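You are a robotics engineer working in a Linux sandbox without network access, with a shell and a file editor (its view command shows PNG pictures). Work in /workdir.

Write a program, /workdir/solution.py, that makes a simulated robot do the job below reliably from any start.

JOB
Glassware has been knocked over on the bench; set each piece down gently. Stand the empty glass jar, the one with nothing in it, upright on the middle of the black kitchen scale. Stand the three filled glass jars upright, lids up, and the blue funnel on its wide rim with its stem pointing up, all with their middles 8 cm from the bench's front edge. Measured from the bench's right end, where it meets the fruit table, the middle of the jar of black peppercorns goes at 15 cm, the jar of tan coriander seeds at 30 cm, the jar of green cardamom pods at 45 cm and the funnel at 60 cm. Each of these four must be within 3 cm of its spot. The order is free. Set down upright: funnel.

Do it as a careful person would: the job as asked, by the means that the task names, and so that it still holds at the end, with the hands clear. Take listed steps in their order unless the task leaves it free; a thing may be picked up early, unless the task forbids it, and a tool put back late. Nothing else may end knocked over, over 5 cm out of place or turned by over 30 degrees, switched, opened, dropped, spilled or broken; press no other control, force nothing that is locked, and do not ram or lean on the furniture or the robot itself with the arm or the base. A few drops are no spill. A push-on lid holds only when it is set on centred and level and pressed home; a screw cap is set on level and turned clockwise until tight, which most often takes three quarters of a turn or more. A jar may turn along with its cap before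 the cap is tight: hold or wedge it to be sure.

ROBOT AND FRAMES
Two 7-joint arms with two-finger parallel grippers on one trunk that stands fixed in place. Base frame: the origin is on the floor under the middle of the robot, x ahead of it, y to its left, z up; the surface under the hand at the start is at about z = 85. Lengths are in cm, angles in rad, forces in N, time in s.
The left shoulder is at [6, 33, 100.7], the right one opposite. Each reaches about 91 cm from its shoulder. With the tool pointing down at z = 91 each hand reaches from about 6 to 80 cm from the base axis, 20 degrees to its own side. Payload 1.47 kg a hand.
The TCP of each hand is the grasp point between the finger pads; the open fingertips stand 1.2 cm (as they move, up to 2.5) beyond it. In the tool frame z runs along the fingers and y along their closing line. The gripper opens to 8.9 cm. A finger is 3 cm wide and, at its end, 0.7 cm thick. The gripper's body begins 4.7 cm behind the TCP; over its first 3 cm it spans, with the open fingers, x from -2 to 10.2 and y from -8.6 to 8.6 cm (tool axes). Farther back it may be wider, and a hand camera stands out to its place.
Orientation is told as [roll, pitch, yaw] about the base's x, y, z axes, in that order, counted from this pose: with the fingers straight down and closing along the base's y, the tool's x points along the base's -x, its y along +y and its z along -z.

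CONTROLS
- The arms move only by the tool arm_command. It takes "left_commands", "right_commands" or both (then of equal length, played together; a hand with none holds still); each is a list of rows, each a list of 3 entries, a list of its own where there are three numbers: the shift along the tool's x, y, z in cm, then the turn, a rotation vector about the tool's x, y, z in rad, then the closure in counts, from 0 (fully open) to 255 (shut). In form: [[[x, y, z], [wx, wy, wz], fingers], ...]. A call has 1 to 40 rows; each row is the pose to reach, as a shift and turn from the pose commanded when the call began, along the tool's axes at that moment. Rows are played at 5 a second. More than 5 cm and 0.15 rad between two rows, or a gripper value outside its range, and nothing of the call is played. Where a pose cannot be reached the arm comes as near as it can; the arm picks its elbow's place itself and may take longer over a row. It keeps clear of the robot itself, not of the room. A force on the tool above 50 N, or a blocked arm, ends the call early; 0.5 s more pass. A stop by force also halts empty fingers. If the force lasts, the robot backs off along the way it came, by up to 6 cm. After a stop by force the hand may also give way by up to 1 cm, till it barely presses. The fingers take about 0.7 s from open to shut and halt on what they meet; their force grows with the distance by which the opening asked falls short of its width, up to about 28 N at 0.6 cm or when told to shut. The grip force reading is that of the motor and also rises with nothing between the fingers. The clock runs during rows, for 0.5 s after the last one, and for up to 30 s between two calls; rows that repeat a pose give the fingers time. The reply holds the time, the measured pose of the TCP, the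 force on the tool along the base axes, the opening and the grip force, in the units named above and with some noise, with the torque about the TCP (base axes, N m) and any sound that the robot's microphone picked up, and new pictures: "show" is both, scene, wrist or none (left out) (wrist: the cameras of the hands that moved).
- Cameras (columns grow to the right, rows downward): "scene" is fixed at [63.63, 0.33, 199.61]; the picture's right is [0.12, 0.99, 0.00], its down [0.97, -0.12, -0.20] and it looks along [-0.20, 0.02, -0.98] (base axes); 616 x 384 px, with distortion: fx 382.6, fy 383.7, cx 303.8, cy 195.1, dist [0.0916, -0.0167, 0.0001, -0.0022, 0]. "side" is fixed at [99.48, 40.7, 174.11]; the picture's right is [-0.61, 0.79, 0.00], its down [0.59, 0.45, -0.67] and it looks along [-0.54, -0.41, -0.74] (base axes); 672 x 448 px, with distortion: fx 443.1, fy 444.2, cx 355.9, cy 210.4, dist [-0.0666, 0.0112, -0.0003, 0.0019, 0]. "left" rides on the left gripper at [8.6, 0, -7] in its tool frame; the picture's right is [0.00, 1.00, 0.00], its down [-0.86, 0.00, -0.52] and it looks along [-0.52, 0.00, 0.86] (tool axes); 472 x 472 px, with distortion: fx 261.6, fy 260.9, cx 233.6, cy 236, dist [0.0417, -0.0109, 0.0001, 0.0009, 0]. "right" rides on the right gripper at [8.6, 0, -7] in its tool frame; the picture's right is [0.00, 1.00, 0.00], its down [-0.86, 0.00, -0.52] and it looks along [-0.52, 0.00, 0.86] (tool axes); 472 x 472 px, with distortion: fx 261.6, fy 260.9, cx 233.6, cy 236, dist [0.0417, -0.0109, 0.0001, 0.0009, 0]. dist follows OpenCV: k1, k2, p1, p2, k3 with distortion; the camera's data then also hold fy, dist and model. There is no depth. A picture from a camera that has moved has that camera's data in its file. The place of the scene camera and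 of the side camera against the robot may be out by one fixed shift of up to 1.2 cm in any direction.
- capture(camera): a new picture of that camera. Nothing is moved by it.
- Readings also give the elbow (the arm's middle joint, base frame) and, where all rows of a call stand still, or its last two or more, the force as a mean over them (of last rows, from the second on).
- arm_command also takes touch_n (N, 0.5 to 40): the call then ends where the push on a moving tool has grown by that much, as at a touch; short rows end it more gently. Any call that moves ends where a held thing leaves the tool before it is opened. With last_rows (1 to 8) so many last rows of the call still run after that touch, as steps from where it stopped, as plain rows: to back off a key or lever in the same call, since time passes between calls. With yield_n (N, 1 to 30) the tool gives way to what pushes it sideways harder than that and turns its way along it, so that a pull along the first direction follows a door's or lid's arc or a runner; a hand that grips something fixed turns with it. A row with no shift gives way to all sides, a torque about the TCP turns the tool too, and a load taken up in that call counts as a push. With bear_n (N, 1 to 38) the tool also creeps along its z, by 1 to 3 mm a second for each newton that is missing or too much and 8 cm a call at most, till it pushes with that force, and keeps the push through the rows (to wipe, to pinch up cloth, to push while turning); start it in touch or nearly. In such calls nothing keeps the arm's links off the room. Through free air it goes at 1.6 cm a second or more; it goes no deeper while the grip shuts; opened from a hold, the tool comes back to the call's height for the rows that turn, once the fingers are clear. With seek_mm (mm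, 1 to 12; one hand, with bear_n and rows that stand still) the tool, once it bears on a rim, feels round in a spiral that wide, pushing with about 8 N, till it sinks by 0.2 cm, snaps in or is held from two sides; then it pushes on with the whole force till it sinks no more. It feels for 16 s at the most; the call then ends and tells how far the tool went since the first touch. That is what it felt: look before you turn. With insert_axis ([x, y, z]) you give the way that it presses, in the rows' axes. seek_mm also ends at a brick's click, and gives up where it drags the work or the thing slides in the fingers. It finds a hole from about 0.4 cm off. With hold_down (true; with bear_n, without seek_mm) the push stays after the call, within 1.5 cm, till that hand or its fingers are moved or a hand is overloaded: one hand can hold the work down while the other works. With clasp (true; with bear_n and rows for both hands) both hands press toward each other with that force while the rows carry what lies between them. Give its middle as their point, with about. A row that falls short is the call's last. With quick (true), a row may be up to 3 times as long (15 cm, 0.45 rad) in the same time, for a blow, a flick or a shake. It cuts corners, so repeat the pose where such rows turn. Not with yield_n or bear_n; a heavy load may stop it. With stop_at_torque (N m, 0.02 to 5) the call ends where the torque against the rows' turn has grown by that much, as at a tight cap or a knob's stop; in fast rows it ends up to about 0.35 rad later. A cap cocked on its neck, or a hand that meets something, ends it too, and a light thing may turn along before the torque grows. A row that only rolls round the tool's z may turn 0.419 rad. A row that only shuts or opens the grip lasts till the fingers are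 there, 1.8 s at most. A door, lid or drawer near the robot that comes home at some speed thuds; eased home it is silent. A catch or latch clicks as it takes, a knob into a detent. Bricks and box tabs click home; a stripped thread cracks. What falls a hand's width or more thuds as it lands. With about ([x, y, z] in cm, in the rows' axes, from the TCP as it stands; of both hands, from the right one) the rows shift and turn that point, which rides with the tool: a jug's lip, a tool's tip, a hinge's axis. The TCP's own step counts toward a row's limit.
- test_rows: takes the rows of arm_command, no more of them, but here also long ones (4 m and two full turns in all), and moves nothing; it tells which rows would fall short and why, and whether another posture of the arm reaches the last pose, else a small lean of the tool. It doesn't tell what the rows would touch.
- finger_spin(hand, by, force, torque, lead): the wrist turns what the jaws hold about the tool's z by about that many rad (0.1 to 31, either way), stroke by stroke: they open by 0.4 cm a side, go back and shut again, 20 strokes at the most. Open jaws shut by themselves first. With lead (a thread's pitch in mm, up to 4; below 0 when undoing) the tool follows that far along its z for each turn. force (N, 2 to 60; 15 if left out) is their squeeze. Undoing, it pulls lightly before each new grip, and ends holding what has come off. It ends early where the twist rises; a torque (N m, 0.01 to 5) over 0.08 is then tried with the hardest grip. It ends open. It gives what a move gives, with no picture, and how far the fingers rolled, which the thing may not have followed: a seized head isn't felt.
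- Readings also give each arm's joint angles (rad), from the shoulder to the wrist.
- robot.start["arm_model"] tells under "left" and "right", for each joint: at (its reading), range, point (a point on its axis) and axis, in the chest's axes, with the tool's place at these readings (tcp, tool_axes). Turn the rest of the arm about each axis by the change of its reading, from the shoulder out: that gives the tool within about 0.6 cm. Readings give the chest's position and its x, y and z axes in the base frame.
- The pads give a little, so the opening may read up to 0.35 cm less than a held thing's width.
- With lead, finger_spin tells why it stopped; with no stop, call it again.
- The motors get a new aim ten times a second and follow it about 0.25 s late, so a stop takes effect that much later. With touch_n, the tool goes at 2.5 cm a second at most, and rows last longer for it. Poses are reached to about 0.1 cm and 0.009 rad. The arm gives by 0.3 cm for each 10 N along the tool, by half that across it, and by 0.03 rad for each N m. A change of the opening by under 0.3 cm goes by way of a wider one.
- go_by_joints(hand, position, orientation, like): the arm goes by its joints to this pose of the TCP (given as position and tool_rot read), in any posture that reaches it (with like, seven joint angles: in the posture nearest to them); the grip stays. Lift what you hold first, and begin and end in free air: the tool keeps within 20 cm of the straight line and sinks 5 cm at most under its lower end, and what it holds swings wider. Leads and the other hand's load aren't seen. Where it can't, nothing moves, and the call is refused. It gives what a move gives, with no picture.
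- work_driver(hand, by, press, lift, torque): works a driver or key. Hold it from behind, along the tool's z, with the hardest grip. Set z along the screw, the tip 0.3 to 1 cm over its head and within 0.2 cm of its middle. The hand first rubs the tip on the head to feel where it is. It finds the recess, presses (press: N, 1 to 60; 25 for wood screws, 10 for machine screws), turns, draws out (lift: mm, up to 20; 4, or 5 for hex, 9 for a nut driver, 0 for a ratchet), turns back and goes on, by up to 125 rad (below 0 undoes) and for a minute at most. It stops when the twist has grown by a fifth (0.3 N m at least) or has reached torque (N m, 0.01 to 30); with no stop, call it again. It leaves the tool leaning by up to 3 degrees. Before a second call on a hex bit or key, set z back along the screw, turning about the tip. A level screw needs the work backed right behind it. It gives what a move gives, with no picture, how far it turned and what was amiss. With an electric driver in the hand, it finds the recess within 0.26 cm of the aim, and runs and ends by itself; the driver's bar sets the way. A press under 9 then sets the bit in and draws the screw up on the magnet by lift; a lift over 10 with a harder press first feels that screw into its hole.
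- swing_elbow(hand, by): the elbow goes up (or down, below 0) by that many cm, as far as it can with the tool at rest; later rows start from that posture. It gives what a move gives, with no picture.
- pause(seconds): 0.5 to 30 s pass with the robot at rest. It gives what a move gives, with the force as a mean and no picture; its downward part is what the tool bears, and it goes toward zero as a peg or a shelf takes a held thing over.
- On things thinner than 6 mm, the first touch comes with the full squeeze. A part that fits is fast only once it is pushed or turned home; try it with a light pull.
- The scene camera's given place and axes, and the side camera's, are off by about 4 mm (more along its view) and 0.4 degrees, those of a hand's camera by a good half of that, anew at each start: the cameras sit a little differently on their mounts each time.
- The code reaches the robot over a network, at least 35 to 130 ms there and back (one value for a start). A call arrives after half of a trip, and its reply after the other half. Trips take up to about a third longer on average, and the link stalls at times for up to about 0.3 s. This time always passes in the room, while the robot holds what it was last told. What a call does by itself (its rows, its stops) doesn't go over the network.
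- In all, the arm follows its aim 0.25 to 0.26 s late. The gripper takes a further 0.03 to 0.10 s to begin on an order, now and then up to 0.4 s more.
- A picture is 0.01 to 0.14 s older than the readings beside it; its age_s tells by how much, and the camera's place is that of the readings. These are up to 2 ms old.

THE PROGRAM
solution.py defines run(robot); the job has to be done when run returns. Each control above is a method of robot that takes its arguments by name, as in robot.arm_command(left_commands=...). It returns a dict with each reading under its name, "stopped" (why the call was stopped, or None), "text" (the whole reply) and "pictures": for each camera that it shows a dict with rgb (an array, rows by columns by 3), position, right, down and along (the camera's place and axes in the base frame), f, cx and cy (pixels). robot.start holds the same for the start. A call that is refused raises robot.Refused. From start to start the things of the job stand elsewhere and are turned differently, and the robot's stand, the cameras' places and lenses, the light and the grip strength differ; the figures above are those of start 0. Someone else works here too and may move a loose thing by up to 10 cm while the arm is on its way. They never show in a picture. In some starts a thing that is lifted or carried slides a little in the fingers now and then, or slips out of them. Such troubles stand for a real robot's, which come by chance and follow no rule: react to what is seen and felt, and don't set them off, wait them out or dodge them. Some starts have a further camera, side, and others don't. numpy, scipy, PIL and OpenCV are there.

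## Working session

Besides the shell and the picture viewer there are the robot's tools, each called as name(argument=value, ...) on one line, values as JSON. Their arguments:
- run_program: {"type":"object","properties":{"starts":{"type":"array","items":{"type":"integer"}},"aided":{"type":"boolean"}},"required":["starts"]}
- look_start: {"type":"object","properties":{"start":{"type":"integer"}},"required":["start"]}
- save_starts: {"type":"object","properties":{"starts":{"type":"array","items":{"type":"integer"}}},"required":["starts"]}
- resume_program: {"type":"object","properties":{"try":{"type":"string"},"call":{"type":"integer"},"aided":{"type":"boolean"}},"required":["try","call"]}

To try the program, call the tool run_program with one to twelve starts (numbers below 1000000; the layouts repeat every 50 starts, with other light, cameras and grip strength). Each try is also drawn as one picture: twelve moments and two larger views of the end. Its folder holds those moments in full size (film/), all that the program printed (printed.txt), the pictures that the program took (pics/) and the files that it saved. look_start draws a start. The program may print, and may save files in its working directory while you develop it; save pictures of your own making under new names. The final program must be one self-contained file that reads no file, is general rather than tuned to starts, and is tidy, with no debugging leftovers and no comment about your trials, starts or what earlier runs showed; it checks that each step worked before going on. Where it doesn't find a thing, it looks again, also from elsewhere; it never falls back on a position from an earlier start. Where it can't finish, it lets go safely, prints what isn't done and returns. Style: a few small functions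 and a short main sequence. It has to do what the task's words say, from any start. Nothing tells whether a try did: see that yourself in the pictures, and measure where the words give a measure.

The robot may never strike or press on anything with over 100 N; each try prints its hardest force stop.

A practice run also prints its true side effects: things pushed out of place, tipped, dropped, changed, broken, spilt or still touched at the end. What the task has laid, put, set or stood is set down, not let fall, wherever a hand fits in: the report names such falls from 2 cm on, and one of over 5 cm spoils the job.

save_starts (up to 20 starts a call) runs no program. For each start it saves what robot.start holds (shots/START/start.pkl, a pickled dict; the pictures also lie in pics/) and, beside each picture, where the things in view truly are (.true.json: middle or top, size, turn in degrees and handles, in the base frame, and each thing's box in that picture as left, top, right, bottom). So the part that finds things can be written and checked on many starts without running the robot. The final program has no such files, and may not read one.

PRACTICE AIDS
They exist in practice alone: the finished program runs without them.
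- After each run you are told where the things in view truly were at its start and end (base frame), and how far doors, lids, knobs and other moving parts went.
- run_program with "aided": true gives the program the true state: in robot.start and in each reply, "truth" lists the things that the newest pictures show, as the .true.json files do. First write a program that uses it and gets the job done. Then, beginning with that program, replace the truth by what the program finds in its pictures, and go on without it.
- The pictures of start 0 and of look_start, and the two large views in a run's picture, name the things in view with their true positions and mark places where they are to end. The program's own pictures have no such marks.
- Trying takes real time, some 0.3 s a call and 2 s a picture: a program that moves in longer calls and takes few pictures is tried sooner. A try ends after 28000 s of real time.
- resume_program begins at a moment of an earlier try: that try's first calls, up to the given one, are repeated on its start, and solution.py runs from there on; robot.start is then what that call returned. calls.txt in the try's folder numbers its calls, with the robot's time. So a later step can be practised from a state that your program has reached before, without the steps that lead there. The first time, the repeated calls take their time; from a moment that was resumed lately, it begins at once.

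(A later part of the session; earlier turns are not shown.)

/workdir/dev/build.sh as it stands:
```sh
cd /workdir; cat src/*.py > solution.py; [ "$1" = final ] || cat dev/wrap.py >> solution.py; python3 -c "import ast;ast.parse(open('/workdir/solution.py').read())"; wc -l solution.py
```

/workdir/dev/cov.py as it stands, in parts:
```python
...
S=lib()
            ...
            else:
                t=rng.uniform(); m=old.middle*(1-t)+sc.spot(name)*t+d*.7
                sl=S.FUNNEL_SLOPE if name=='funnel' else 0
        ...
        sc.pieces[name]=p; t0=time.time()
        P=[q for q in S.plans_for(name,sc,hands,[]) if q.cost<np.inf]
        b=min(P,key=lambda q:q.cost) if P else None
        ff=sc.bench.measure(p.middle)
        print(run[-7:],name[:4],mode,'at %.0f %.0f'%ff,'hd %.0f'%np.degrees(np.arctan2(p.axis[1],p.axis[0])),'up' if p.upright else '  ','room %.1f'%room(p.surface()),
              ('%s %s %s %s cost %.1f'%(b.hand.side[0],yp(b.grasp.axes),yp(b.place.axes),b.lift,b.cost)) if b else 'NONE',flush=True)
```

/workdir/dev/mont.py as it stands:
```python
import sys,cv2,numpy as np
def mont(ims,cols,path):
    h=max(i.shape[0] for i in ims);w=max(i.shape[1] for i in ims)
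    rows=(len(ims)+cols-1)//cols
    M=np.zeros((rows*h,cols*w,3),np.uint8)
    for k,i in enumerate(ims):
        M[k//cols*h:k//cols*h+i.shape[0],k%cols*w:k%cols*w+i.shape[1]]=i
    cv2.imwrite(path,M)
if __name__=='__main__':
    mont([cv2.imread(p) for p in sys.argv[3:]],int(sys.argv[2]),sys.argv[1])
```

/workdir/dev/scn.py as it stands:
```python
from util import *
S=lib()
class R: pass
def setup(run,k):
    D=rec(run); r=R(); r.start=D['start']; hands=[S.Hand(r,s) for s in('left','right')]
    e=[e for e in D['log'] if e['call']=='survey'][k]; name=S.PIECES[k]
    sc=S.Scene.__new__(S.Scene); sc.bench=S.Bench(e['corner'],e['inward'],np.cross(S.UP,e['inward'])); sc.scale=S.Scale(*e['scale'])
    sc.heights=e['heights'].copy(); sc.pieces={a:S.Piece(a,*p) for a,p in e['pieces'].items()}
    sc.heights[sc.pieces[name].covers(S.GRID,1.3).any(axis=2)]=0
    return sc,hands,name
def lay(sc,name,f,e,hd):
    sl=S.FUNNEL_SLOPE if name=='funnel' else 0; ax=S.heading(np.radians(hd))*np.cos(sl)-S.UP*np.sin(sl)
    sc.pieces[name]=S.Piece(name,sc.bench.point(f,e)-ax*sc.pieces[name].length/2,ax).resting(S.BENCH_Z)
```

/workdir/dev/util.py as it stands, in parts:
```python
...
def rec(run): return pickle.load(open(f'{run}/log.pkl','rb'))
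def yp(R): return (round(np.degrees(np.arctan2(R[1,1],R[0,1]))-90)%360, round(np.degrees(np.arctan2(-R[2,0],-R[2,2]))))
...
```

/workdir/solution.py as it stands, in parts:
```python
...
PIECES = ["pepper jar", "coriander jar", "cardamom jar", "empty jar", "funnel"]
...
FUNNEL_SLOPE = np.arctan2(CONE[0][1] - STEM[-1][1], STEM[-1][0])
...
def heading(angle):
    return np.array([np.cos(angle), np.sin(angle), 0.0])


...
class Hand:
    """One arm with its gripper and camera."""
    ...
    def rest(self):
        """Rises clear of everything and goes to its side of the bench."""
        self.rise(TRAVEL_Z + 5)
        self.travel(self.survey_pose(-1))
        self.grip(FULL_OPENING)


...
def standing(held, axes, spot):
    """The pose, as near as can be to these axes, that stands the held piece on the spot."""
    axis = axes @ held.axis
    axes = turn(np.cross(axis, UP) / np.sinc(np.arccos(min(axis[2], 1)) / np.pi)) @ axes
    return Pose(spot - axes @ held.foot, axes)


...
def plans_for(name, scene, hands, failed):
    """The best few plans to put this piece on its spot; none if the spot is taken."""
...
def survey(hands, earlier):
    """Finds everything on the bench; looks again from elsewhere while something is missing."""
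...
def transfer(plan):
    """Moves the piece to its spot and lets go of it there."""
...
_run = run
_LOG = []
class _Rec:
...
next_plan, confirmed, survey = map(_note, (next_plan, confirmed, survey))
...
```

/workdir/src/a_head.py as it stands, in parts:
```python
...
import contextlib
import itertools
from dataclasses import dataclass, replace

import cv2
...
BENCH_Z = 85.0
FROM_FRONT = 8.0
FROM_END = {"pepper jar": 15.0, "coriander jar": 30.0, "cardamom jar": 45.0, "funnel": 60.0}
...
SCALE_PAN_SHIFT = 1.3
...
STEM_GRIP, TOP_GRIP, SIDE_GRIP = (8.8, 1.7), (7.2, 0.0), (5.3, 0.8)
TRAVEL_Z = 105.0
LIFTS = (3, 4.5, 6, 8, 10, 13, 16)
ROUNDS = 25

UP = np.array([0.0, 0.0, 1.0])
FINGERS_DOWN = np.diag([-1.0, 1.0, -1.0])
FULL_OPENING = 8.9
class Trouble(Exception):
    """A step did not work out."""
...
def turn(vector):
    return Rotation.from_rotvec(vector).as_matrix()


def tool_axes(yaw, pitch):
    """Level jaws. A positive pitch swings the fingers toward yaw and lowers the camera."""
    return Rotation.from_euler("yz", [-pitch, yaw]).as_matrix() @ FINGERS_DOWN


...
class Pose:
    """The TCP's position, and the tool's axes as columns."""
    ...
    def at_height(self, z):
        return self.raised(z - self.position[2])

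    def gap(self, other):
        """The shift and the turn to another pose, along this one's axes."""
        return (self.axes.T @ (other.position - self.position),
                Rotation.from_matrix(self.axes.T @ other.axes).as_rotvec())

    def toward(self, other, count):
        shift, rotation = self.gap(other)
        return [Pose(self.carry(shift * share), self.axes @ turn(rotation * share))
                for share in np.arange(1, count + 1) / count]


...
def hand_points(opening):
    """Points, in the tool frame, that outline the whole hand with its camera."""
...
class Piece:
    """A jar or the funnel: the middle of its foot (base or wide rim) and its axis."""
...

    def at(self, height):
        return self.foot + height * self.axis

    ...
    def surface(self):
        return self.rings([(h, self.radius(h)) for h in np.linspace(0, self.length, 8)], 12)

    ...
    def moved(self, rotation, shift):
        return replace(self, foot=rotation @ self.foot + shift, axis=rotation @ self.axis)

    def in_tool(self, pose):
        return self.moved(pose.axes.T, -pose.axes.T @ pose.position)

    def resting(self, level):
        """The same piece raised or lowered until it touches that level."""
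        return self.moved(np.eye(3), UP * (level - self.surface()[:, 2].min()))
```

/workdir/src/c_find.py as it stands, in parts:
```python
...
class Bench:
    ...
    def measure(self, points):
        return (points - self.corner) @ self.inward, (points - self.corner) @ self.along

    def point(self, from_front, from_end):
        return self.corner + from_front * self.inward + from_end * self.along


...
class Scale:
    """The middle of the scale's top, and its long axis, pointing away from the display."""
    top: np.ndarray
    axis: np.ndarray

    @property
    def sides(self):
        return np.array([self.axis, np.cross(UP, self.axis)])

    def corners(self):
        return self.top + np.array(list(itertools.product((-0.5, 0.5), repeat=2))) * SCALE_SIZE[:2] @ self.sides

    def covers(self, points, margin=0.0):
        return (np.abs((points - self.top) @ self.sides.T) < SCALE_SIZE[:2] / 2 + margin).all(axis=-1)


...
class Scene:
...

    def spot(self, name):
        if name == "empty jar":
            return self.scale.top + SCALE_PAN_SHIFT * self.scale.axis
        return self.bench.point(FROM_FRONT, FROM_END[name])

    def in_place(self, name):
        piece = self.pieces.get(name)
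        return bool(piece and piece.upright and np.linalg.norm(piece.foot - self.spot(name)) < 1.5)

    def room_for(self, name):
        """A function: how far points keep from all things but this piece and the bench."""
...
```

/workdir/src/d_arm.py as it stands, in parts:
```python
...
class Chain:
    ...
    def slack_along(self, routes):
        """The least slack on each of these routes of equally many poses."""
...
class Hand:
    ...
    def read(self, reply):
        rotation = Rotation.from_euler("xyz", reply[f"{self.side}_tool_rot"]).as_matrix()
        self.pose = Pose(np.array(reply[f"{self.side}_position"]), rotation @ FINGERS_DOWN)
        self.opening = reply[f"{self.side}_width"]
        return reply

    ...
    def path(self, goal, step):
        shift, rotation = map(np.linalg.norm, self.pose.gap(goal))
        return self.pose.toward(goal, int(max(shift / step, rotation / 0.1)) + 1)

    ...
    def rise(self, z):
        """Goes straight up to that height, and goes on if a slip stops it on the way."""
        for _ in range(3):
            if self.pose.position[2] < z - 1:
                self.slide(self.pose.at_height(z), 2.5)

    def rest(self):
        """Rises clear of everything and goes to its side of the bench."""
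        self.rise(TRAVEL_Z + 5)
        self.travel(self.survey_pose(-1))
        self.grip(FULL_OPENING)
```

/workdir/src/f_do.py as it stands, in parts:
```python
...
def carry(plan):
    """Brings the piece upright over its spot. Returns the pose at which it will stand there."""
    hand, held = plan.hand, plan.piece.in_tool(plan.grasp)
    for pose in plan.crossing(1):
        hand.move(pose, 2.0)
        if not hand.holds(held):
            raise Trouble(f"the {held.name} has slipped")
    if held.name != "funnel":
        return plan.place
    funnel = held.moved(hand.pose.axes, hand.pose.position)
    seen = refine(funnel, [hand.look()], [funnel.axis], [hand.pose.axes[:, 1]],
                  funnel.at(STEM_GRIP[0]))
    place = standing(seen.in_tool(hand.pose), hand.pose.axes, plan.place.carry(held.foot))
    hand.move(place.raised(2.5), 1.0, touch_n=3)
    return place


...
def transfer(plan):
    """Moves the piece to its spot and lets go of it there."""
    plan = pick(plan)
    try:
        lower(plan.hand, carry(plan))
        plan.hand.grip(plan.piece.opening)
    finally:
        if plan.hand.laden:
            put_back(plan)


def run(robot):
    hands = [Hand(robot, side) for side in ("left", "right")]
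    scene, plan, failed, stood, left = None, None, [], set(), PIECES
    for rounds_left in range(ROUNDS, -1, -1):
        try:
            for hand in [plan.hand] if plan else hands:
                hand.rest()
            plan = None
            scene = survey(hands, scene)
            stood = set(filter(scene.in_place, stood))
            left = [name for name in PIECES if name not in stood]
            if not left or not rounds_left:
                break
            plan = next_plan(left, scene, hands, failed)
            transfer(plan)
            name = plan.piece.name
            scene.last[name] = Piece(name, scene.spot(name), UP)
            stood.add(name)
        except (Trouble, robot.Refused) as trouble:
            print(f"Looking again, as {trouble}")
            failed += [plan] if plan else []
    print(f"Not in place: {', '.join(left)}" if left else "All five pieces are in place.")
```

```bash
cd /workdir && cat > src/e_plan.py <<'E'


# ---------------------------------------------------------------- planning

@dataclass
class Plan:
    """One hand's way to move one piece: down to grasp, up by lift, across, down to place."""
    hand: Hand
    piece: Piece
    goal: Piece
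    grasp: Pose
    place: Pose
    cost: float
    lift: float = 6.0

    def crossing(self, count):
        raised = self.grasp.raised(self.lift)
        return [raised] + raised.toward(self.place.raised(self.lift), count)

    def route(self):
        return [self.grasp.at_height(TRAVEL_Z), self.grasp, *self.crossing(6),
                self.place.raised(-1), self.place.at_height(TRAVEL_Z)]

    def likeness(self, other):
        apart = np.linalg.norm([self.grasp.gap(other.grasp)[1], self.place.gap(other.place)[1]])
        return max(0, 1 - apart) * (self.hand is other.hand and self.piece.name == other.piece.name)


def grasps(piece):
    """Poses with level jaws round a jar's body or the funnel's stem."""
    if piece.upright:
        stances = itertools.product(range(0, 360, 30), (-40, -20, 0))
    else:
        stances = itertools.product(np.degrees(piece.bearing) + [0, 180], range(-65, 46, 10))
    jar_grip = TOP_GRIP if piece.upright else SIDE_GRIP
    height, back = STEM_GRIP if piece.name == "funnel" else jar_grip
    for stance in stances:
        axes = tool_axes(*np.radians(stance))
        yield Pose(piece.at(height) - back * axes[:, 2], axes)


def aligned(held, axes, goal):
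    """The pose, as near as can be to these axes, that brings the held piece onto its goal."""
    axis = axes @ held.axis
    angle = np.arccos(min(axis @ goal.axis, 1))
    axes = turn(np.cross(axis, goal.axis) / np.sinc(angle / np.pi)) @ axes
    return Pose(goal.foot - axes @ held.foot, axes)


def crowding(clearance):
    """The cost of passing things at this distance."""
    return np.inf if clearance < -0.6 else 0.5 * max(0, 2.2 - clearance) ** 2


def grasp_and_place(piece, goal, room):
    """The pairs of poses at which the open hand fits, each with its cost."""
    outline = hand_points(piece.opening)
    spins = np.arange(12) * np.pi / 6 if goal.upright else [goal.bearing - piece.bearing]

    def cost(pose):
        points = pose.carry(outline)
        over_bench = points[outline[:, 2] < -2.5, 2].min() - BENCH_Z
        return crowding(room(points)) + crowding(over_bench - 1.2) + 2 * (1 + pose.axes[2, 2])

    for grasp in grasps(piece):
        if cost(grasp) == np.inf or piece.covers(grasp.carry(outline), 0.1).any():
            continue
        for spin in spins:
            place = aligned(piece.in_tool(grasp), turn(UP * spin) @ grasp.axes, goal)
            total = cost(grasp) + cost(place) + 0.2 * np.linalg.norm(grasp.gap(place)[1])
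            if total < np.inf:
                yield grasp, place, total


def with_lift(plan, room):
    """The plan with the lift that best keeps the piece both low and clear of things."""
    held = plan.piece.in_tool(plan.grasp).surface()
    body = np.vstack([held, hand_points(plan.piece.opening - 2.5)[::2]])
    options = []
    for option in (replace(plan, lift=lift) for lift in LIFTS):
        points = np.vstack([pose.carry(body) for pose in option.crossing(16)[2:]])
        clearance = min(room(points), points[:, 2].min() - BENCH_Z)
        options.append(replace(option, cost=plan.cost + crowding(clearance) + 0.12 * option.lift))
    return min(options, key=COST)


def plans_between(piece, goal, room, hands, failed):
    """The best few plans to bring the piece onto that goal; none if its place is taken."""
    options = list(grasp_and_place(piece, goal, room))
    if not options or room(goal.surface() + 2.5 * UP) < 0:
        return []
    plans = []
    for hand in hands:
        drafts = [Plan(hand, piece, goal, *option) for option in options]
        for plan, slack in zip(drafts, hand.chain.slack_along([p.route() for p in drafts])):
            if slack > 0.05:
                plan.cost += 3 * max(0, 0.55 - slack) + 0.7 * sum(map(plan.likeness, failed))
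                plans.append(plan)
    lifted = [with_lift(plan, room) for plan in sorted(plans, key=COST)[:20]]
    return sorted((plan for plan in lifted if plan.cost < np.inf), key=COST)


def detours(name, scene, hands, failed):
    """Plans that first set the piece down, turned, where it is easy to take again."""
    piece, room = scene.pieces[name], scene.room_for(name)
    for bearing in np.radians([180, 135, 225]):
        turned = piece.moved(turn(UP * (bearing - piece.bearing)), 0)
        stops = [turned.moved(np.eye(3), scene.bench.point(*place) - turned.middle).resting(BENCH_Z)
                 for place in itertools.product((20, 26, 32), range(20, 75, 6))]
        stops = [stop for stop in stops if room(stop.surface()) > 3]
        for stop in sorted(stops, key=lambda stop: np.linalg.norm(stop.middle - piece.middle))[:8]:
            onward = plans_between(stop, scene.goal(name), room, hands, [])
            if onward and onward[0].cost < RISKY - 1.5:
                yield from plans_between(piece, stop, room, hands, failed)[:1]


def next_plan(names, scene, hands, failed):
    """The safest plan for any of these pieces, the earlier ones being preferred."""
    names = [name for name in names if name in scene.pieces]
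    plans = [plan for name in names for plan in plans_between(
        scene.pieces[name], scene.goal(name), scene.room_for(name), hands, failed)]
    if not any(plan.cost < RISKY for plan in plans):
        others = (plan for name in names for plan in detours(name, scene, hands, failed))
        plans = list(itertools.islice(others, 3)) + plans
    if not plans:
        raise Trouble("no piece that is left is in sight and in reach")
    tried = [plan.piece.name for plan in failed]
    return min(plans, key=lambda plan: (
        plan.cost + 1.5 * names.index(plan.piece.name) + 0.5 * tried.count(plan.piece.name)))
E
python3 - <<'E'
def sub(f,a,b):
    s=open(f).read(); assert s.count(a)==1,(f,a,s.count(a)); open(f,'w').write(s.replace(a,b))
sub('src/a_head.py','''LIFTS = (3, 4.5, 6, 8, 10, 13, 16)
''','''LIFTS = (3, 4.5, 6, 8, 10, 13, 16)
# Plans are rated by their cost: tight passes, lean, lift and joints near their limits.
COST = operator.attrgetter("cost")
RISKY = 6.0
''')
sub('src/a_head.py','import itertools\n','import itertools\nimport operator\n')
sub('src/a_head.py','''    def at(self, height):
''','''    @property
    def bearing(self):
        return np.arctan2(self.axis[1], self.axis[0])

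    def at(self, height):
''')
sub('src/c_find.py','''    def spot(self, name):
        if name == "empty jar":
            return self.scale.top + SCALE_PAN_SHIFT * self.scale.axis
        return self.bench.point(FROM_FRONT, FROM_END[name])

    def in_place(self, name):
        piece = self.pieces.get(name)
        return bool(piece and piece.upright and np.linalg.norm(piece.foot - self.spot(name)) < 1.5)
''','''    def goal(self, name):
        """The piece as it is to stand."""
        if name == "empty jar":
            return Piece(name, self.scale.top + SCALE_PAN_SHIFT * self.scale.axis, UP)
        return Piece(name, self.bench.point(FROM_FRONT, FROM_END[name]), UP)

    def in_place(self, name):
        piece, goal = self.pieces.get(name), self.goal(name)
        return bool(piece and piece.upright and np.linalg.norm(piece.foot - goal.foot) < 1.5)
''')
f='src/f_do.py'
sub(f,'''    """Brings the piece upright over its spot. Returns the pose at which it will stand there."""''','''    """Brings the piece over its goal. Returns the pose at which it will rest there."""''')
sub(f,'''    if held.name != "funnel":
''','''    if held.name != "funnel" or not plan.goal.upright:
''')
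sub(f,'standing(seen.in_tool(hand.pose), hand.pose.axes, plan.place.carry(held.foot))','aligned(seen.in_tool(hand.pose), hand.pose.axes, plan.goal)')
sub(f,'''            name = plan.piece.name
            scene.last[name] = Piece(name, scene.spot(name), UP)
            stood.add(name)
''','''            scene.last[plan.piece.name] = plan.goal
            stood.add(plan.piece.name)
''')
sub(f,'Moves the piece to its spot and','Moves the piece to its goal and')
s=open('dev/cov.py').read()
s=s.replace('sc.spot(name)','sc.goal(name).foot').replace('''        P=[q for q in S.plans_for(name,sc,hands,[]) if q.cost<np.inf]
        b=min(P,key=lambda q:q.cost) if P else None
''','''        try: b=S.next_plan([name],sc,hands,[])
        except S.Trouble: b=None
''').replace("if b else 'NONE',","if b else 'NONE','' if not b or np.linalg.norm(b.goal.foot-sc.goal(name).foot)<.1 else 'DETOUR %.0f %.0f %.0f'%(*sc.bench.measure(b.goal.middle),np.degrees(b.goal.bearing)),'%.0fs'%(time.time()-t0),")
open('dev/cov.py','w').write(s)
E
export OMP_NUM_THREADS=1
(timeout 560 python3 dev/cov.py 1 50 runs/009_start3 runs/009_start10 > out/c1.txt &  timeout 560 python3 dev/cov.py 2 50 runs/009_start18 runs/009_start8 > out/c2.txt; wait); cat out/c1.txt out/c2.txt | wc -l; grep -hE "NONE|DETOUR|cost [6-9]" out/c1.txt out/c2.txt | sort -k2
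```

```text
200
_start8 card nudge at 20 31 hd 166    room 3.5 l (166, -5) (180, -5) 3 cost 0.4 DETOUR 20 38 180 3s
_start3 card nudge at 21 31 hd -160    room 4.9 r (200, 5) (180, 5) 3 cost 0.4 DETOUR 20 38 180 3s
_start3 card slip at 22 43 hd -30    room 4.9 r (330, -5) (180, -5) 3 cost 0.9 DETOUR 20 44 180 3s
start10 card slip at 9 40 hd -72    room 1.0 r (288, -5) (180, -5) 3 cost 0.9 DETOUR 20 44 180 3s
_start3 cori slip at 32 25 hd 52    room 3.3 r (52, -5) (180, -5) 3 cost 0.8 DETOUR 32 20 180 2s
_start8 cori slip at 36 26 hd 17    room 3.0 r (17, 25) (180, 25) 3 cost 4.2 DETOUR 32 20 180 2s
_start8 empt slip at 26 60 hd -36    room 5.0 r (324, -5) (180, -5) 3 cost 0.9 DETOUR 26 62 180 2s
start18 funn nudge at 41 80 hd 135    room 7.9 l (135, -15) (180, -15) 3 cost 0.7 DETOUR 32 68 180 2s
start18 funn nudge at 47 76 hd 75    room 3.5 l (255, -5) (315, -5) 3 cost 0.6 DETOUR 32 74 135 4s
start18 funn nudge at 48 70 hd 72    room 2.1 l (252, -5) (315, -5) 3 cost 0.6 DETOUR 32 74 135 4s
start18 funn nudge at 50 76 hd 82    room 2.4 l (262, -15) (315, -15) 3 cost 0.7 DETOUR 32 74 135 4s
start18 funn slip at 25 62 hd -54    room 2.0 r (306, -15) (180, -15) 3 cost 0.9 DETOUR 20 56 180 2s
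start10 funn slip at 33 67 hd -34    room 3.0 l (146, 5) (0, 5) 3 cost 0.9 DETOUR 20 56 180 2s
start10 funn slip at 39 69 hd -76    room 5.9 l (104, 5) (0, 5) 3 cost 0.8 DETOUR 20 56 180 2s
_start3 funn slip at 45 71 hd -67    room 3.9 l (113, -5) (0, -5) 3 cost 1.3 DETOUR 20 62 180 2s
start18 funn slip at 45 73 hd -42    room 4.0 l (138, 5) (0, 5) 3 cost 1.1 DETOUR 20 56 180 2s
_start3 pepp slip at 15 12 hd 164    room 7.8 r (164, 5) (180, 5) 3 cost 0.4 DETOUR 20 20 180 2s
_start8 pepp slip at 27 26 hd -75    room 1.4 r (285, 15) (180, 15) 3 cost 4.0 DETOUR 20 20 180 2s
```

```bash
cd /workdir && cat > dev/scr.py <<'E'


def _scramble(robot):
    rng = np.random.default_rng(int(abs(robot.start['left_force'][1]) * 1000 + robot.start['left_position'][0] * 100))
    hands = [Hand(robot, side) for side in ("left", "right")]
    scene = None
    for hand in hands: hand.rest()
    for name in PIECES:
        scene = survey(hands, scene)
        if name not in scene.pieces: continue
        piece, room = scene.pieces[name], scene.room_for(name)
        for _ in range(300):
            t = rng.uniform(); m = piece.middle * (1 - t) + scene.goal(name).foot * t + heading(rng.uniform(0, 7)) * rng.uniform(1, 7)
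            sl = FUNNEL_SLOPE if name == 'funnel' else 0
            ax = heading(rng.uniform(0, 2 * np.pi)) * np.cos(sl) - UP * np.sin(sl)
            p = Piece(name, m - ax * piece.length / 2, ax).resting(BENCH_Z)
            if room(p.surface()) < 1.5 or min(scene.bench.measure(p.middle)) < 7: continue
            P = plans_between(p, piece, room, hands, []) if piece.upright else plans_between(piece, p, room, hands, [])
            if not P or P[0].cost > 4.5: continue
            q = P[0]
            if piece.upright: q = replace(q, piece=piece, goal=p, grasp=q.place, place=q.grasp)
            try:
                transfer(q); scene.last[name] = p
                print('laid', name[:4], np.round(scene.bench.measure(p.middle)), round(np.degrees(p.bearing)))
            except (Trouble, robot.Refused) as x: print('scramble:', x)
            q.hand.rest()
            break
def run(robot):
    _LOG.clear(); r = _Rec(robot)
    try:
        _scramble(r)
        r.start = {**robot.start, **{k: v for k, v in r.pause(seconds=0.5).items() if k.startswith(('left_', 'right_'))}}
        _LOG.append(dict(call='scrambled'))
        _run(r)
    finally: _pk.dump(dict(start={k: v for k, v in robot.start.items() if k != 'pictures'}, log=_LOG), open('log.pkl', 'wb'))
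E
sh dev/build.sh && cat dev/scr.py >> solution.py
```

```text
977 solution.py
```

run_program(starts=[11,13,14,15,16], aided=true)

```text
start 11: the program ran to its end; ended at 599 s after 245 calls; force stops 0; side effects: none; picture: runs/010_start11/film.png
truly, at the start (base frame, cm): glass spice jar middle [48.1, 1.9, 87.7], turned -90.0 degrees; kitchen scale pan top [35.8, 28.0, 86.8], turned -90.0 degrees; glass spice jar middle [49.1, -13.8, 87.7], turned -90.0 degrees; packing bench top [35.0, 50.0, 85.0], turned -90.0 degrees; glass spice jar middle [57.0, -25.1, 87.7], turned 0.0 degrees; glass spice jar middle [68.9, -23.5, 89.6], turned -167.0 degrees; funnel middle [68.3, 19.4, 87.4], turned -8.0 degrees; lid middle [44.9, -13.8, 87.7], turned -90.0 degrees; lid middle [43.8, 1.9, 87.7], turned -90.0 degrees; kitchen scale tare button middle [25.4, 22.5, 86.9], slid to -0.0 (shut 0.0, open 0.2); kitchen scale middle [34.0, 28.0, 85.9], turned -90.0 degrees
truly, at the end (base frame, cm): glass spice jar middle [35.4, 28.1, 91.4], turned 164.0 degrees; kitchen scale pan top [35.8, 28.0, 86.8], turned -90.0 degrees; glass spice jar middle [30.0, -6.8, 89.6], turned 44.0 degrees; packing bench top [35.0, 50.0, 85.0], turned -90.0 degrees; glass spice jar middle [30.1, -21.8, 89.6], turned -67.0 degrees; glass spice jar middle [30.1, -37.0, 89.6], turned -53.0 degrees; funnel middle [28.7, 8.8, 91.2], turned 149.0 degrees; lid middle [30.1, -37.0, 93.9], turned -53.0 degrees; lid middle [35.4, 28.1, 95.7], turned 164.0 degrees; lid middle [30.1, -21.8, 93.9], turned -67.0 degrees; kitchen scale middle [34.0, 28.0, 85.9], turned -90.0 degrees; kitchen scale tare button middle [25.4, 22.5, 86.9], slid to -0.0 (shut 0.0, open 0.2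); flour scoop middle [59.0, 42.5, 87.1], turned 0.0 degrees; chickpea tub middle [57.0, 55.0, 88.8], turned -90.0 degrees; lid middle [30.0, -6.8, 93.9], turned 44.0 degrees; papaya middle [54.7, -68.2, 94.7], turned -172.0 degrees
truly, parts that move: kitchen scale tare button slides from 0 (shut) to 2 (open) mm: -0 at the start, -0 to -0 on the way, -0 at the end; cash box lid turns from 0 (shut) to 105 (open) degrees: -0 at the start, -0 to -0 on the way, -0 at the end; cash box key turns from 0 (shut) to -90 (open) degrees: -90 at the start, -90 to -90 on the way, -90 at the end
laid pepp [26. 21.] -126
laid cori [10. 32.] -35
scramble: the cardamom jar has slipped
laid empt [21. 51.] -87
laid funn [39. 68.] -136
Looking again, as the left arm cannot take the cardamom jar that way
All five pieces are in place.

start 13: the program ran to its end; ended at 582 s after 239 calls; force stops 1, the hardest at 50 N; side effects: none; picture: runs/010_start13/film.png
truly, at the start (base frame, cm): glass spice jar middle [48.1, -3.1, 87.7], turned -90.0 degrees; kitchen scale pan top [35.8, 23.0, 86.8], turned -90.0 degrees; glass spice jar middle [49.1, -18.9, 87.7], turned -90.0 degrees; packing bench top [35.0, 45.0, 85.0], turned -90.0 degrees; glass spice jar middle [57.0, -30.2, 87.7], turned 0.0 degrees; glass spice jar middle [65.3, -30.1, 89.6], turned -113.0 degrees; funnel middle [68.3, 14.4, 87.4], turned -8.0 degrees; lid middle [43.8, -3.1, 87.7], turned -90.0 degrees; kitchen scale tare button middle [25.4, 17.5, 86.9], slid to -0.0 (shut 0.0, open 0.2); kitchen scale middle [34.0, 23.0, 85.9], turned -90.0 degrees
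truly, at the end (base frame, cm): glass spice jar middle [35.2, 23.0, 91.4], turned -167.0 degrees; kitchen scale pan top [35.8, 23.0, 86.8], turned -90.0 degrees; glass spice jar middle [30.4, -12.3, 89.6], turned -109.0 degrees; packing bench top [35.0, 45.0, 85.0], turned -90.0 degrees; glass spice jar middle [30.4, -27.4, 89.6], turned 129.0 degrees; glass spice jar middle [30.3, -42.0, 89.6], turned 94.0 degrees; funnel middle [30.2, 2.2, 91.2], turned -84.0 degrees; lid middle [30.3, -42.0, 93.9], turned 94.0 degrees; lid middle [30.4, -27.4, 93.9], turned 129.0 degrees; lid middle [35.2, 23.0, 95.7], turned -167.0 degrees; lid middle [30.4, -12.3, 93.9], turned -109.0 degrees; kitchen scale middle [34.0, 23.0, 85.9], turned -90.0 degrees; chickpea tub middle [57.0, 50.0, 88.8], turned -90.0 degrees; flour scoop middle [59.0, 37.5, 87.1], turned 0.0 degrees; kitchen scale tare button middle [25.4, 17.5, 86.9], slid to -0.0 (shut 0.0, open 0.2)
truly, parts that move: kitchen scale tare button slides from 0 (shut) to 2 (open) mm: -0 at the start, -0 to -0 on the way, -0 at the end; cash box lid turns from 0 (shut) to 105 (open) degrees: -0 at the start, -0 to -0 on the way, -0 at the end; cash box key turns from 0 (shut) to -90 (open) degrees: -90 at the start, -90 to -90 on the way, -90 at the end
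laid pepp [12. 13.] 79
laid cori [21. 29.] 28
laid card [12. 43.] 176
laid empt [15. 62.] -27
laid funn [35. 67.] 170
Looking again, as the left arm did not arrive
All five pieces are in place.

start 14: the program ran to its end; ended at 822 s after 324 calls; force stops 0; side effects: none; picture: runs/010_start14/film.png
truly, at the start (base frame, cm): glass spice jar middle [48.1, 6.9, 87.7], turned -90.0 degrees; kitchen scale pan top [35.8, 33.0, 86.8], turned -90.0 degrees; glass spice jar middle [49.1, -8.8, 87.7], turned -90.0 degrees; packing bench top [35.0, 55.0, 85.0], turned -90.0 degrees; glass spice jar middle [57.0, -20.1, 87.7], turned 0.0 degrees; glass spice jar middle [65.2, -20.8, 89.6], turned -63.0 degrees; funnel middle [68.3, 24.4, 87.4], turned -8.0 degrees; lid middle [44.9, -8.8, 87.7], turned -90.0 degrees; lid middle [43.8, 6.9, 87.7], turned -90.0 degrees; lid middle [65.2, -20.8, 93.9], turned -63.0 degrees; cash box key middle [54.6, -2.7, 87.6], turned to -90.0 degrees (shut 0.0, open -90.0); lid middle [57.0, -24.4, 87.7], turned 0.0 degrees; kitchen scale tare button middle [25.4, 27.5, 86.9], slid to -0.0 (shut 0.0, open 0.2); cash box lid middle [62.9, -3.0, 91.6], turned to -0.0 degrees (shut 0.0, open 105.0)
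truly, at the end (base frame, cm): glass spice jar middle [35.6, 33.1, 91.4], turned -117.0 degrees; kitchen scale pan top [35.8, 33.0, 86.8], turned -90.0 degrees; glass spice jar middle [30.2, -2.1, 89.6], turned 14.0 degrees; packing bench top [35.0, 55.0, 85.0], turned -90.0 degrees; glass spice jar middle [30.5, -17.2, 89.6], turned -108.0 degrees; glass spice jar middle [30.3, -32.3, 89.6], turned -42.0 degrees; funnel middle [29.8, 13.5, 91.2], turned 135.0 degrees; lid middle [35.6, 33.1, 95.7], turned -117.0 degrees; lid middle [30.3, -32.3, 93.9], turned -42.0 degrees; lid middle [30.5, -17.2, 93.9], turned -108.0 degrees; kitchen scale middle [34.0, 33.0, 85.9], turned -90.0 degrees; kitchen scale tare button middle [25.4, 27.5, 86.9], slid to -0.0 (shut 0.0, open 0.2); papaya middle [54.7, -63.2, 94.7], turned -172.0 degrees; flour scoop middle [59.0, 47.5, 87.1], turned 0.0 degrees; papaya middle [38.5, -64.5, 86.1], turned 89.0 degrees; chickpea tub middle [57.0, 60.0, 88.8], turned -90.0 degrees
truly, parts that move: cash box key turns from 0 (shut) to -90 (open) degrees: -90 at the start, -90 to -90 on the way, -90 at the end; kitchen scale tare button slides from 0 (shut) to 2 (open) mm: -0 at the start, -0 to -0 on the way, -0 at the end; cash box lid turns from 0 (shut) to 105 (open) degrees: -0 at the start, -0 to -0 on the way, -0 at the end
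laid pepp [18. 21.] 92
laid cori [ 7. 27.] -102
laid card [19. 42.] -76
laid empt [24. 56.] -8
laid funn [34. 69.] -100
Looking again, as the left arm cannot take the pepper jar that way
Looking again, as the left arm cannot take the pepper jar that way
Looking again, as the left arm cannot take the pepper jar that way
Looking again, as the left arm cannot take the pepper jar that way
All five pieces are in place.

start 15: the program ran to its end; ended at 749 s after 318 calls; force stops 0; side effects: none; picture: runs/010_start15/film.png
truly, at the start (base frame, cm): glass spice jar middle [48.1, 1.9, 87.7], turned -90.0 degrees; kitchen scale pan top [35.8, 28.0, 86.8], turned -90.0 degrees; glass spice jar middle [49.1, -13.9, 87.7], turned -90.0 degrees; packing bench top [35.0, 50.0, 85.0], turned -90.0 degrees; glass spice jar middle [57.0, -25.2, 87.7], turned 0.0 degrees; glass spice jar middle [67.5, -28.3, 89.6], turned 120.0 degrees; funnel middle [68.3, 19.4, 87.4], turned -8.0 degrees; lid middle [43.9, 1.9, 87.7], turned -90.0 degrees; kitchen scale tare button middle [25.4, 22.5, 86.9], slid to -0.0 (shut 0.0, open 0.2)
truly, at the end (base frame, cm): glass spice jar middle [35.5, 27.9, 91.4], turned -85.0 degrees; kitchen scale pan top [35.8, 28.0, 86.8], turned -90.0 degrees; glass spice jar middle [30.0, -6.9, 89.6], turned 145.0 degrees; packing bench top [35.0, 50.0, 85.0], turned -90.0 degrees; glass spice jar middle [30.0, -21.8, 89.6], turned -163.0 degrees; glass spice jar middle [30.1, -36.9, 89.6], turned 176.0 degrees; funnel middle [29.6, 9.0, 91.2], turned 135.0 degrees; lid middle [30.1, -36.9, 93.9], turned 176.0 degrees; lid middle [35.5, 27.9, 95.7], turned -85.0 degrees; lid middle [30.0, -21.8, 93.9], turned -163.0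 degrees; kitchen scale middle [34.0, 28.0, 85.9], turned -90.0 degrees; kitchen scale tare button middle [25.4, 22.5, 86.9], slid to -0.0 (shut 0.0, open 0.2); flour scoop middle [59.0, 42.5, 87.1], turned 0.0 degrees; chickpea tub middle [57.0, 55.0, 88.8], turned -90.0 degrees; lid middle [30.0, -6.9, 93.9], turned 145.0 degrees; papaya middle [54.7, -68.2, 94.7], turned -172.0 degrees
truly, parts that move: kitchen scale tare button slides from 0 (shut) to 2 (open) mm: -0 at the start, -0 to -0 on the way, -0 at the end; cash box lid turns from 0 (shut) to 105 (open) degrees: -0 at the start, -0 to -0 on the way, -0 at the end; cash box key turns from 0 (shut) to -90 (open) degrees: -90 at the start, -90 to -90 on the way, -90 at the end
laid pepp [21. 22.] 101
laid cori [31. 22.] 86
laid card [20. 39.] 40
laid empt [24. 62.] 174
laid funn [39. 67.] -101
Looking again, as the left arm cannot take the cardamom jar that way
Looking again, as it found no way there; nothing moved
Looking again, as it found no way there; nothing moved
Looking again, as it found no way there; nothing moved
All five pieces are in place.

start 16: the program ran to its end; ended at 589 s after 247 calls; force stops 0; side effects: none; picture: runs/010_start16/film.png
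truly, at the start (base frame, cm): glass spice jar middle [53.1, -3.1, 87.7], turned -90.0 degrees; kitchen scale pan top [40.8, 23.0, 86.8], turned -90.0 degrees; glass spice jar middle [54.1, -18.8, 87.7], turned -90.0 degrees; packing bench top [40.0, 45.0, 85.0], turned -90.0 degrees; glass spice jar middle [62.0, -30.2, 87.7], turned 0.0 degrees; glass spice jar middle [71.9, -32.3, 89.6], turned 142.0 degrees; funnel middle [73.3, 14.4, 87.4], turned -8.0 degrees; lid middle [48.8, -3.1, 87.7], turned -90.0 degrees; lid middle [49.9, -18.8, 87.7], turned -90.0 degrees; cash box key middle [59.6, -12.7, 87.6], turned to -90.0 degrees (shut 0.0, open -90.0); cash box lid middle [67.9, -13.0, 91.6], turned to -0.0 degrees (shut 0.0, open 105.0); kitchen scale tare button middle [30.4, 17.5, 86.9], slid to -0.0 (shut 0.0, open 0.2); kitchen scale middle [39.0, 23.0, 85.9], turned -90.0 degrees
truly, at the end (base frame, cm): glass spice jar middle [40.5, 23.5, 91.4], turned 83.0 degrees; kitchen scale pan top [40.8, 23.0, 86.8], turned -90.0 degrees; glass spice jar middle [35.4, -12.0, 89.6], turned 68.0 degrees; packing bench top [40.0, 45.0, 85.0], turned -90.0 degrees; glass spice jar middle [35.3, -26.9, 89.6], turned -102.0 degrees; glass spice jar middle [35.4, -41.8, 89.6], turned 48.0 degrees; funnel middle [35.6, 3.9, 91.2], turned 87.0 degrees; lid middle [35.4, -41.8, 93.9], turned 48.0 degrees; lid middle [35.3, -26.9, 93.9], turned -102.0 degrees; lid middle [40.5, 23.5, 95.7], turned 83.0 degrees; lid middle [35.4, -12.0, 93.9], turned 68.0 degrees; kitchen scale middle [39.0, 23.0, 85.9], turned -90.0 degrees; kitchen scale tare button middle [30.4, 17.5, 86.9], slid to -0.0 (shut 0.0, open 0.2); chickpea tub middle [62.0, 50.0, 88.8], turned -90.0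 degrees; flour scoop middle [64.0, 37.5, 87.1], turned 0.0 degrees
truly, parts that move: cash box key turns from 0 (shut) to -90 (open) degrees: -90 at the start, -90 to -90 on the way, -90 at the end; cash box lid turns from 0 (shut) to 105 (open) degrees: -0 at the start, -0 to -0 on the way, -0 at the end; kitchen scale tare button slides from 0 (shut) to 2 (open) mm: -0 at the start, -0 to -0 on the way, -0 at the end
laid pepp [20. 22.] 84
laid cori [11. 32.] -74
laid card [15. 46.] 52
laid empt [29. 59.] -174
laid funn [13. 62.] 106
Looking again, as the left arm cannot take the cardamom jar that way
All five pieces are in place.
```

```bash
cd /workdir && python3 - <<'E'
import sys; sys.path.insert(0,'dev')
from util import *
for n in (13,11,14,15,16):
    D=rec(f'runs/010_start{n}'); L=D['log']; print('=====',n); plan=None; last=None
    for i,e in enumerate(L):
        if e['call']=='scrambled': print(i,'scrambled')
        if e['call']=='next_plan': plan=e; print(i,'PLAN',e['name'][:4],e['side'],e['foot'].round(),yp(e['grasp'][1]),yp(e['place'][1]),e['place'][0].round(),e['lift'],'%.1f'%e['cost'])
        if 'refused' in e: print('   ',i,'REFUSED',e['call'],e['stack'][-2:],np.round(e['kw']['position']),np.round(e['kw']['like'],2),e['refused'][:200], np.round(last[e['kw']['hand']+'_joint angles'],2))
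        r=e.get('reply')
        if r and e['call']=='test_rows' and 'fall short' in r['text']: print('   ',i,r['text'][:400], last[plan['side']+'_joint angles'])
        if r and e['call']=='go_by_joints' and r.get('stopped'):
            h=e['kw']['hand']; print('   ',i,'STOP',e['stack'][-2:],r['stopped'],'\n from',last[h+'_position'],last[h+'_joint angles'],'\n to',np.round(e['kw']['position']),np.round(e['kw']['like'],2),'\n at',r[h+'_position'],r[h+'_tool_rot'],r[h+'_joint angles'],r[h+'_force'],r[h+'_elbow'])
        if r and 'left_position' in r: last=r
E
```

```text
===== 13
135 scrambled
146 PLAN pepp left [ 34. -49.  88.] (80, -55) (320, 35) [ 30. -42.  91.] 4.5 2.2
    167 STOP ['rest', 'travel'] stopped (right hand): the force on the tool passed its limit at 50 N (the readings are from after the stop); the commanded pose is now the measured one 
 from [29.87, -41.49, 109.06] [1.417, 0.997, -0.271, 0.412, -0.119, 1.241, -2.505] 
 to [ 36.  42. 120.] [-0.3  -0.66 -0.03  2.02  0.06  1.54 -0.32] 
 at [30.08, -26.91, 119.36] [-0.328, 0.065, 0.571] [1.546, 0.553, -0.693, 0.82, 0.403, 1.531, -1.518] [-2.7, 6.1, -4.6] [9.99, 14.13, 123.61]
176 PLAN card left [ 39. -14.  88.] (177, -55) (177, 35) [ 31. -12.  91.] 4.5 2.1
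203 PLAN empt right [34.  6. 88.] (333, -45) (33, 45) [35. 23. 93.] 4.5 2.2
230 PLAN funn right [63.  9. 90.] (171, -55) (321, 58) [29.  4. 95.] 6 3.2
259 PLAN cori right [ 39. -29.  88.] (209, 5) (329, -85) [ 31. -28.  90.] 4.5 5.6
===== 11
133 scrambled
144 PLAN pepp right [ 51. -28.  88.] (234, -55) (204, 35) [ 31. -37.  91.] 4.5 2.2
171 PLAN cori right [ 29. -18.  88.] (144, 25) (114, -65) [ 30. -21.  91.] 4.5 2.8
198 PLAN card left [ 32. -10.  88.] (269, 25) (209, -65) [29. -7. 91.] 4.5 2.3
    201 left hand would fall short: row 8, 9, 10 (row 8: the arm would meet the other arm; short by 0.2 cm and 0.07 rad; another posture of the arm reaches the last pose) [0.791, -0.321, 0.047, 2.246, 0.386, 0.923, 2.208]
211 PLAN card right [ 32. -10.  88.] (269, 25) (149, -65) [30. -7. 91.] 4.5 2.6
238 PLAN empt right [43.  3. 88.] (273, -45) (3, 45) [35. 28. 93.] 4.5 2.1
265 PLAN funn left [65. 19. 90.] (44, 25) (14, -88) [32.  8. 94.] 8 4.0
===== 14
135 scrambled
146 PLAN pepp left [ 40. -31.  88.] (271, 25) (181, -65) [ 30. -32.  91.] 4.5 4.6
    149 left hand would fall short: row 8, 9, 10 (row 8: the arm would meet the other arm; short by 1.9 cm and 0.314 rad; no clear posture reaches the last pose from here; it does with the tool turned by [-0.087, 0.175, -0.175] rad about the base axes) [0.951, 0.394, 0.04, 1.424, 0.262, 0.967, 2.47]
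159 PLAN cori left [ 32. -17.  88.] (77, 15) (77, -75) [ 31. -16.  91.] 4.5 3.5
186 PLAN card right [40. -1. 88.] (282, -55) (282, 35) [30. -2. 91.] 4.5 2.1
213 PLAN pepp left [ 40. -31.  88.] (271, 15) (151, -75) [ 30. -32.  91.] 3 3.3
    216 left hand would fall short: row 7, 8, 9, 10 (row 7: the arm would meet the other arm; short by 1.6 cm and 0.314 rad; another posture of the arm reaches the last pose) [1.011, 0.538, -0.003, 1.141, 0.14, 1.241, 2.567]
226 PLAN pepp left [ 40. -31.  88.] (271, 15) (181, -75) [ 30. -32.  91.] 4.5 3.7
    229 left hand would fall short: row 7, 8, 9, 10 (row 7: the arm would meet the other arm; short by 1.2 cm and 0.209 rad; no clear posture reaches the last pose from here; it does with the tool turned by [-0.052, 0.192, -0.175] rad about the base axes) [0.986, 0.534, 0.033, 1.147, 0.119, 1.236, 2.583]
239 PLAN pepp left [ 40. -31.  88.] (271, 15) (151, -75) [ 30. -32.  91.] 3 4.3
    242 left hand would fall short: row 7, 8, 9, 10 (row 7: the arm would meet the other arm; short by 1.1 cm and 0.227 rad; another posture of the arm reaches the last pose) [1.005, 0.532, 0.002, 1.15, 0.136, 1.236, 2.574]
252 PLAN pepp right [ 40. -31.  88.] (272, 25) (332, -65) [ 31. -33.  91.] 4.5 4.5
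279 PLAN empt right [42. 10. 88.] (351, -5) (180, -5) [42.  9. 88.] 3 1.0
306 PLAN empt right [47.  8. 88.] (180, -45) (120, 45) [36. 33. 93.] 4.5 2.1
333 PLAN funn left [57. 28. 90.] (259, -15) (180, -15) [52. 21. 89.] 3 0.8
360 PLAN funn right [61. 21. 90.] (181, -55) (181, 58) [32. 13. 95.] 8 3.2
===== 15
135 scrambled
146 PLAN pepp right [ 44. -34.  88.] (100, -45) (160, 45) [ 30. -37.  91.] 4.5 2.3
173 PLAN card left [ 38. -16.  88.] (220, 15) (220, -75) [29. -7. 91.] 4.5 2.5
    176 left hand would fall short: row 8, 9, 10 (row 8: the arm would meet the other arm; short by 1.6 cm and 0.192 rad; another posture of the arm reaches the last pose) [0.74, 0.403, 0.065, 1.293, 0.239, 1.47, 1.466]
186 PLAN card left [ 38. -16.  88.] (220, 15) (250, -75) [30. -8. 91.] 4.5 2.9
213 PLAN empt right [51.  9. 88.] (175, -45) (115, 45) [36. 27. 93.] 4.5 2.1
240 PLAN cori right [ 53. -34.  88.] (86, -5) (180, -5) [ 53. -32.  88.] 3 0.7
267 PLAN cori left [ 59. -32.  88.] (181, -55) (181, 35) [ 30. -22.  91.] 4.5 2.4
    269 REFUSED go_by_joints ['pick', 'travel'] [ 53. -32. 105.] [ 1.17  1.15 -0.07  0.38 -0.84  1.26  1.29] it found no way there; nothing moved [ 0.47 -0.79 -0.41  2.01 -0.32  1.6   0.08]
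278 PLAN cori left [ 59. -31.  88.] (181, -55) (241, 35) [ 30. -21.  91.] 4.5 2.6
    280 REFUSED go_by_joints ['pick', 'travel'] [ 53. -32. 105.] [ 1.17  1.15 -0.1   0.38 -0.82  1.26  1.29] it found no way there; nothing moved [-0.02 -0.68 -0.18  2.01 -0.07  1.54 -0.19]
289 PLAN cori left [ 59. -31.  88.] (181, -55) (31, 35) [ 30. -22.  91.] 4.5 2.7
    291 REFUSED go_by_joints ['pick', 'travel'] [ 53. -32. 105.] [ 1.17  1.15 -0.09  0.38 -0.83  1.26  1.29] it found no way there; nothing moved [-0.02 -0.68 -0.18  2.02 -0.07  1.54 -0.18]
300 PLAN cori right [ 59. -31.  88.] (181, -45) (181, 45) [ 31. -22.  91.] 4.5 2.8
327 PLAN funn left [63. 21. 90.] (258, -15) (180, -15) [51. 16. 89.] 3 0.8
354 PLAN funn right [60. 16. 90.] (181, -55) (181, 58) [32.  8. 95.] 8 3.2
===== 16
135 scrambled
146 PLAN pepp right [ 47. -39.  88.] (264, 25) (114, -65) [ 35. -41.  91.] 3 4.0
173 PLAN cori right [ 39. -19.  88.] (286, -55) (286, 35) [ 35. -27.  91.] 4.5 2.2
200 PLAN card left [ 39. -15.  88.] (232, 25) (202, -65) [ 35. -12.  91.] 4.5 3.1
    203 left hand would fall short: row 9, 10 (row 9: the arm would meet the other arm; short by 4.2 cm and 0.0 rad; another posture of the arm reaches the last pose) [0.691, 0.274, -0.002, 1.517, 0.45, 1.363, 1.503]
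213 PLAN card left [ 39. -15.  88.] (232, 25) (172, -65) [ 35. -12.  91.] 4.5 3.4
240 PLAN empt left [61.  3. 88.] (184, -35) (274, 55) [40. 24. 93.] 4.5 4.5
267 PLAN funn right [41. -0. 90.] (103, -45) (133, 68) [36.  2. 94.] 8 4.8
```

```bash
cd /workdir && python3 - <<'E'
def sub(f,a,b):
    s=open(f).read(); assert s.count(a)==1,(f,a,s.count(a)); open(f,'w').write(s.replace(a,b))
f='src/e_plan.py'
sub(f,'''    def likeness(self, other):
''','''    def trespass(self):
        """How far the fingers or the wrist go onto the side where the other hand rests."""
        y = np.array([pose.carry(np.outer([0, -28], UP))[:, 1] for pose in self.route()])
        return max(0, -y.min() if self.hand.side == "left" else y.max())

    def likeness(self, other):
''')
sub(f,'''            if slack > 0.05:
                plan.cost += 3 * max(0, 0.55 - slack) + 0.7 * sum(map(plan.likeness, failed))
                plans.append(plan)
''','''            if slack > 0.05 and plan.trespass() < MOST_TRESPASS:
                plan.cost += (3 * max(0, 0.55 - slack) + 0.1 * max(0, plan.trespass() - 10)
                              + 0.7 * sum(map(plan.likeness, failed)))
                plans.append(plan)
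''')
sub('src/a_head.py','TRAVEL_Z = 105.0\n','TRAVEL_Z = 108.0\nMOST_TRESPASS = 20.0\n')
sub('src/d_arm.py','self.rise(TRAVEL_Z + 5)','self.rise(TRAVEL_Z + 2)')
E
cat > dev/t24.py <<'E'
from scn import *
import sys
for run in sys.argv[1:]:
    o=[]
    for k in range(5):
        sc,hands,name=setup(run,k); p=S.next_plan(S.PIECES[k:],sc,hands,[])
        o.append('%s %s %s%s %s %.1f'%(p.piece.name[:4],p.hand.side[0],yp(p.grasp.axes),yp(p.place.axes),p.lift,p.cost))
    print(run[-8:],' | '.join(o).replace(', ',','))
E
export OMP_NUM_THREADS=1
(timeout 500 python3 dev/cov.py 1 50 runs/009_start3 runs/009_start10 > out/c1.txt &  timeout 500 python3 dev/cov.py 2 50 runs/009_start18 runs/009_start8 > out/c2.txt; wait); cat out/c1.txt out/c2.txt | wc -l; grep -hE "NONE|cost [6-9]" out/c1.txt out/c2.txt | sort -k2;  grep -hc DETOUR out/c1.txt out/c2.txt; python3 dev/t24.py runs/009_start{3,5,8,10,18} runs/008_start{1,2,7,12}
```

```text
200
start10 card slip at 24 38 hd -41    room 3.3 r (139, 15) (139, -75) 4.5 cost 6.0  0s
start18 funn nudge at 50 76 hd 82    room 2.4 NONE  8s
_start3 funn nudge at 51 76 hd 86    room 0.8 l (86, -65) (236, 48) 6 cost 7.0  10s
8
9
9_start3 pepp r (270,-20)(270,-20) 8 1.4 | cori r (270,-55)(240,35) 4.5 2.2 | card r (181,-45)(181,45) 4.5 2.8 | empt l (180,-45)(180,45) 4.5 2.0 | funn l (102,-55)(162,58) 8 3.2
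9_start5 pepp r (270,-20)(300,-20) 8 1.5 | cori r (270,-55)(180,35) 3 2.3 | card r (181,-55)(181,35) 4.5 2.2 | empt l (180,-45)(180,45) 4.5 2.0 | funn l (102,-55)(162,58) 8 3.2
9_start8 pepp r (270,-20)(300,-20) 8 1.5 | cori r (270,-55)(240,35) 4.5 2.3 | card r (180,-55)(180,35) 4.5 2.2 | empt l (180,-45)(180,45) 4.5 2.0 | funn l (104,-55)(134,58) 8 3.2
_start10 pepp r (120,-20)(60,-20) 8 1.8 | cori r (271,-55)(181,35) 3 2.3 | card r (180,-55)(180,35) 4.5 2.1 | empt l (180,-45)(180,45) 4.5 2.0 | funn l (103,-55)(253,58) 6 3.6
_start18 pepp r (120,0)(120,0) 8 1.6 | cori r (269,-55)(299,35) 3 2.3 | card l (180,-55)(180,35) 4.5 2.1 | empt l (180,-45)(180,45) 4.5 2.2 | funn l (103,-45)(133,68) 8 3.9
8_start1 pepp r (120,-20)(60,-20) 8 1.4 | cori r (271,-55)(181,35) 3 2.3 | card r (180,-55)(180,35) 4.5 2.1 | empt l (180,-45)(180,45) 4.5 2.0 | funn l (102,-55)(132,58) 8 4.7
8_start2 pepp r (270,-20)(270,-20) 8 1.4 | cori r (270,-55)(240,35) 4.5 2.3 | card r (180,-45)(180,45) 4.5 2.8 | empt l (179,-45)(179,45) 4.5 2.0 | funn l (103,-55)(163,58) 8 3.2
8_start7 pepp r (270,-20)(300,-20) 8 1.5 | cori r (270,-55)(270,35) 4.5 2.2 | card r (181,-55)(181,35) 4.5 2.2 | empt l (180,-45)(180,45) 4.5 2.0 | funn l (102,-55)(42,58) 8 3.3
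_start12 pepp r (270,-20)(300,-20) 8 1.4 | cori r (270,-55)(270,35) 3 2.5 | card r (181,-55)(181,35) 4.5 2.2 | empt l (180,-45)(180,45) 4.5 2.0 | funn l (103,-55)(163,58) 8 3.2
```

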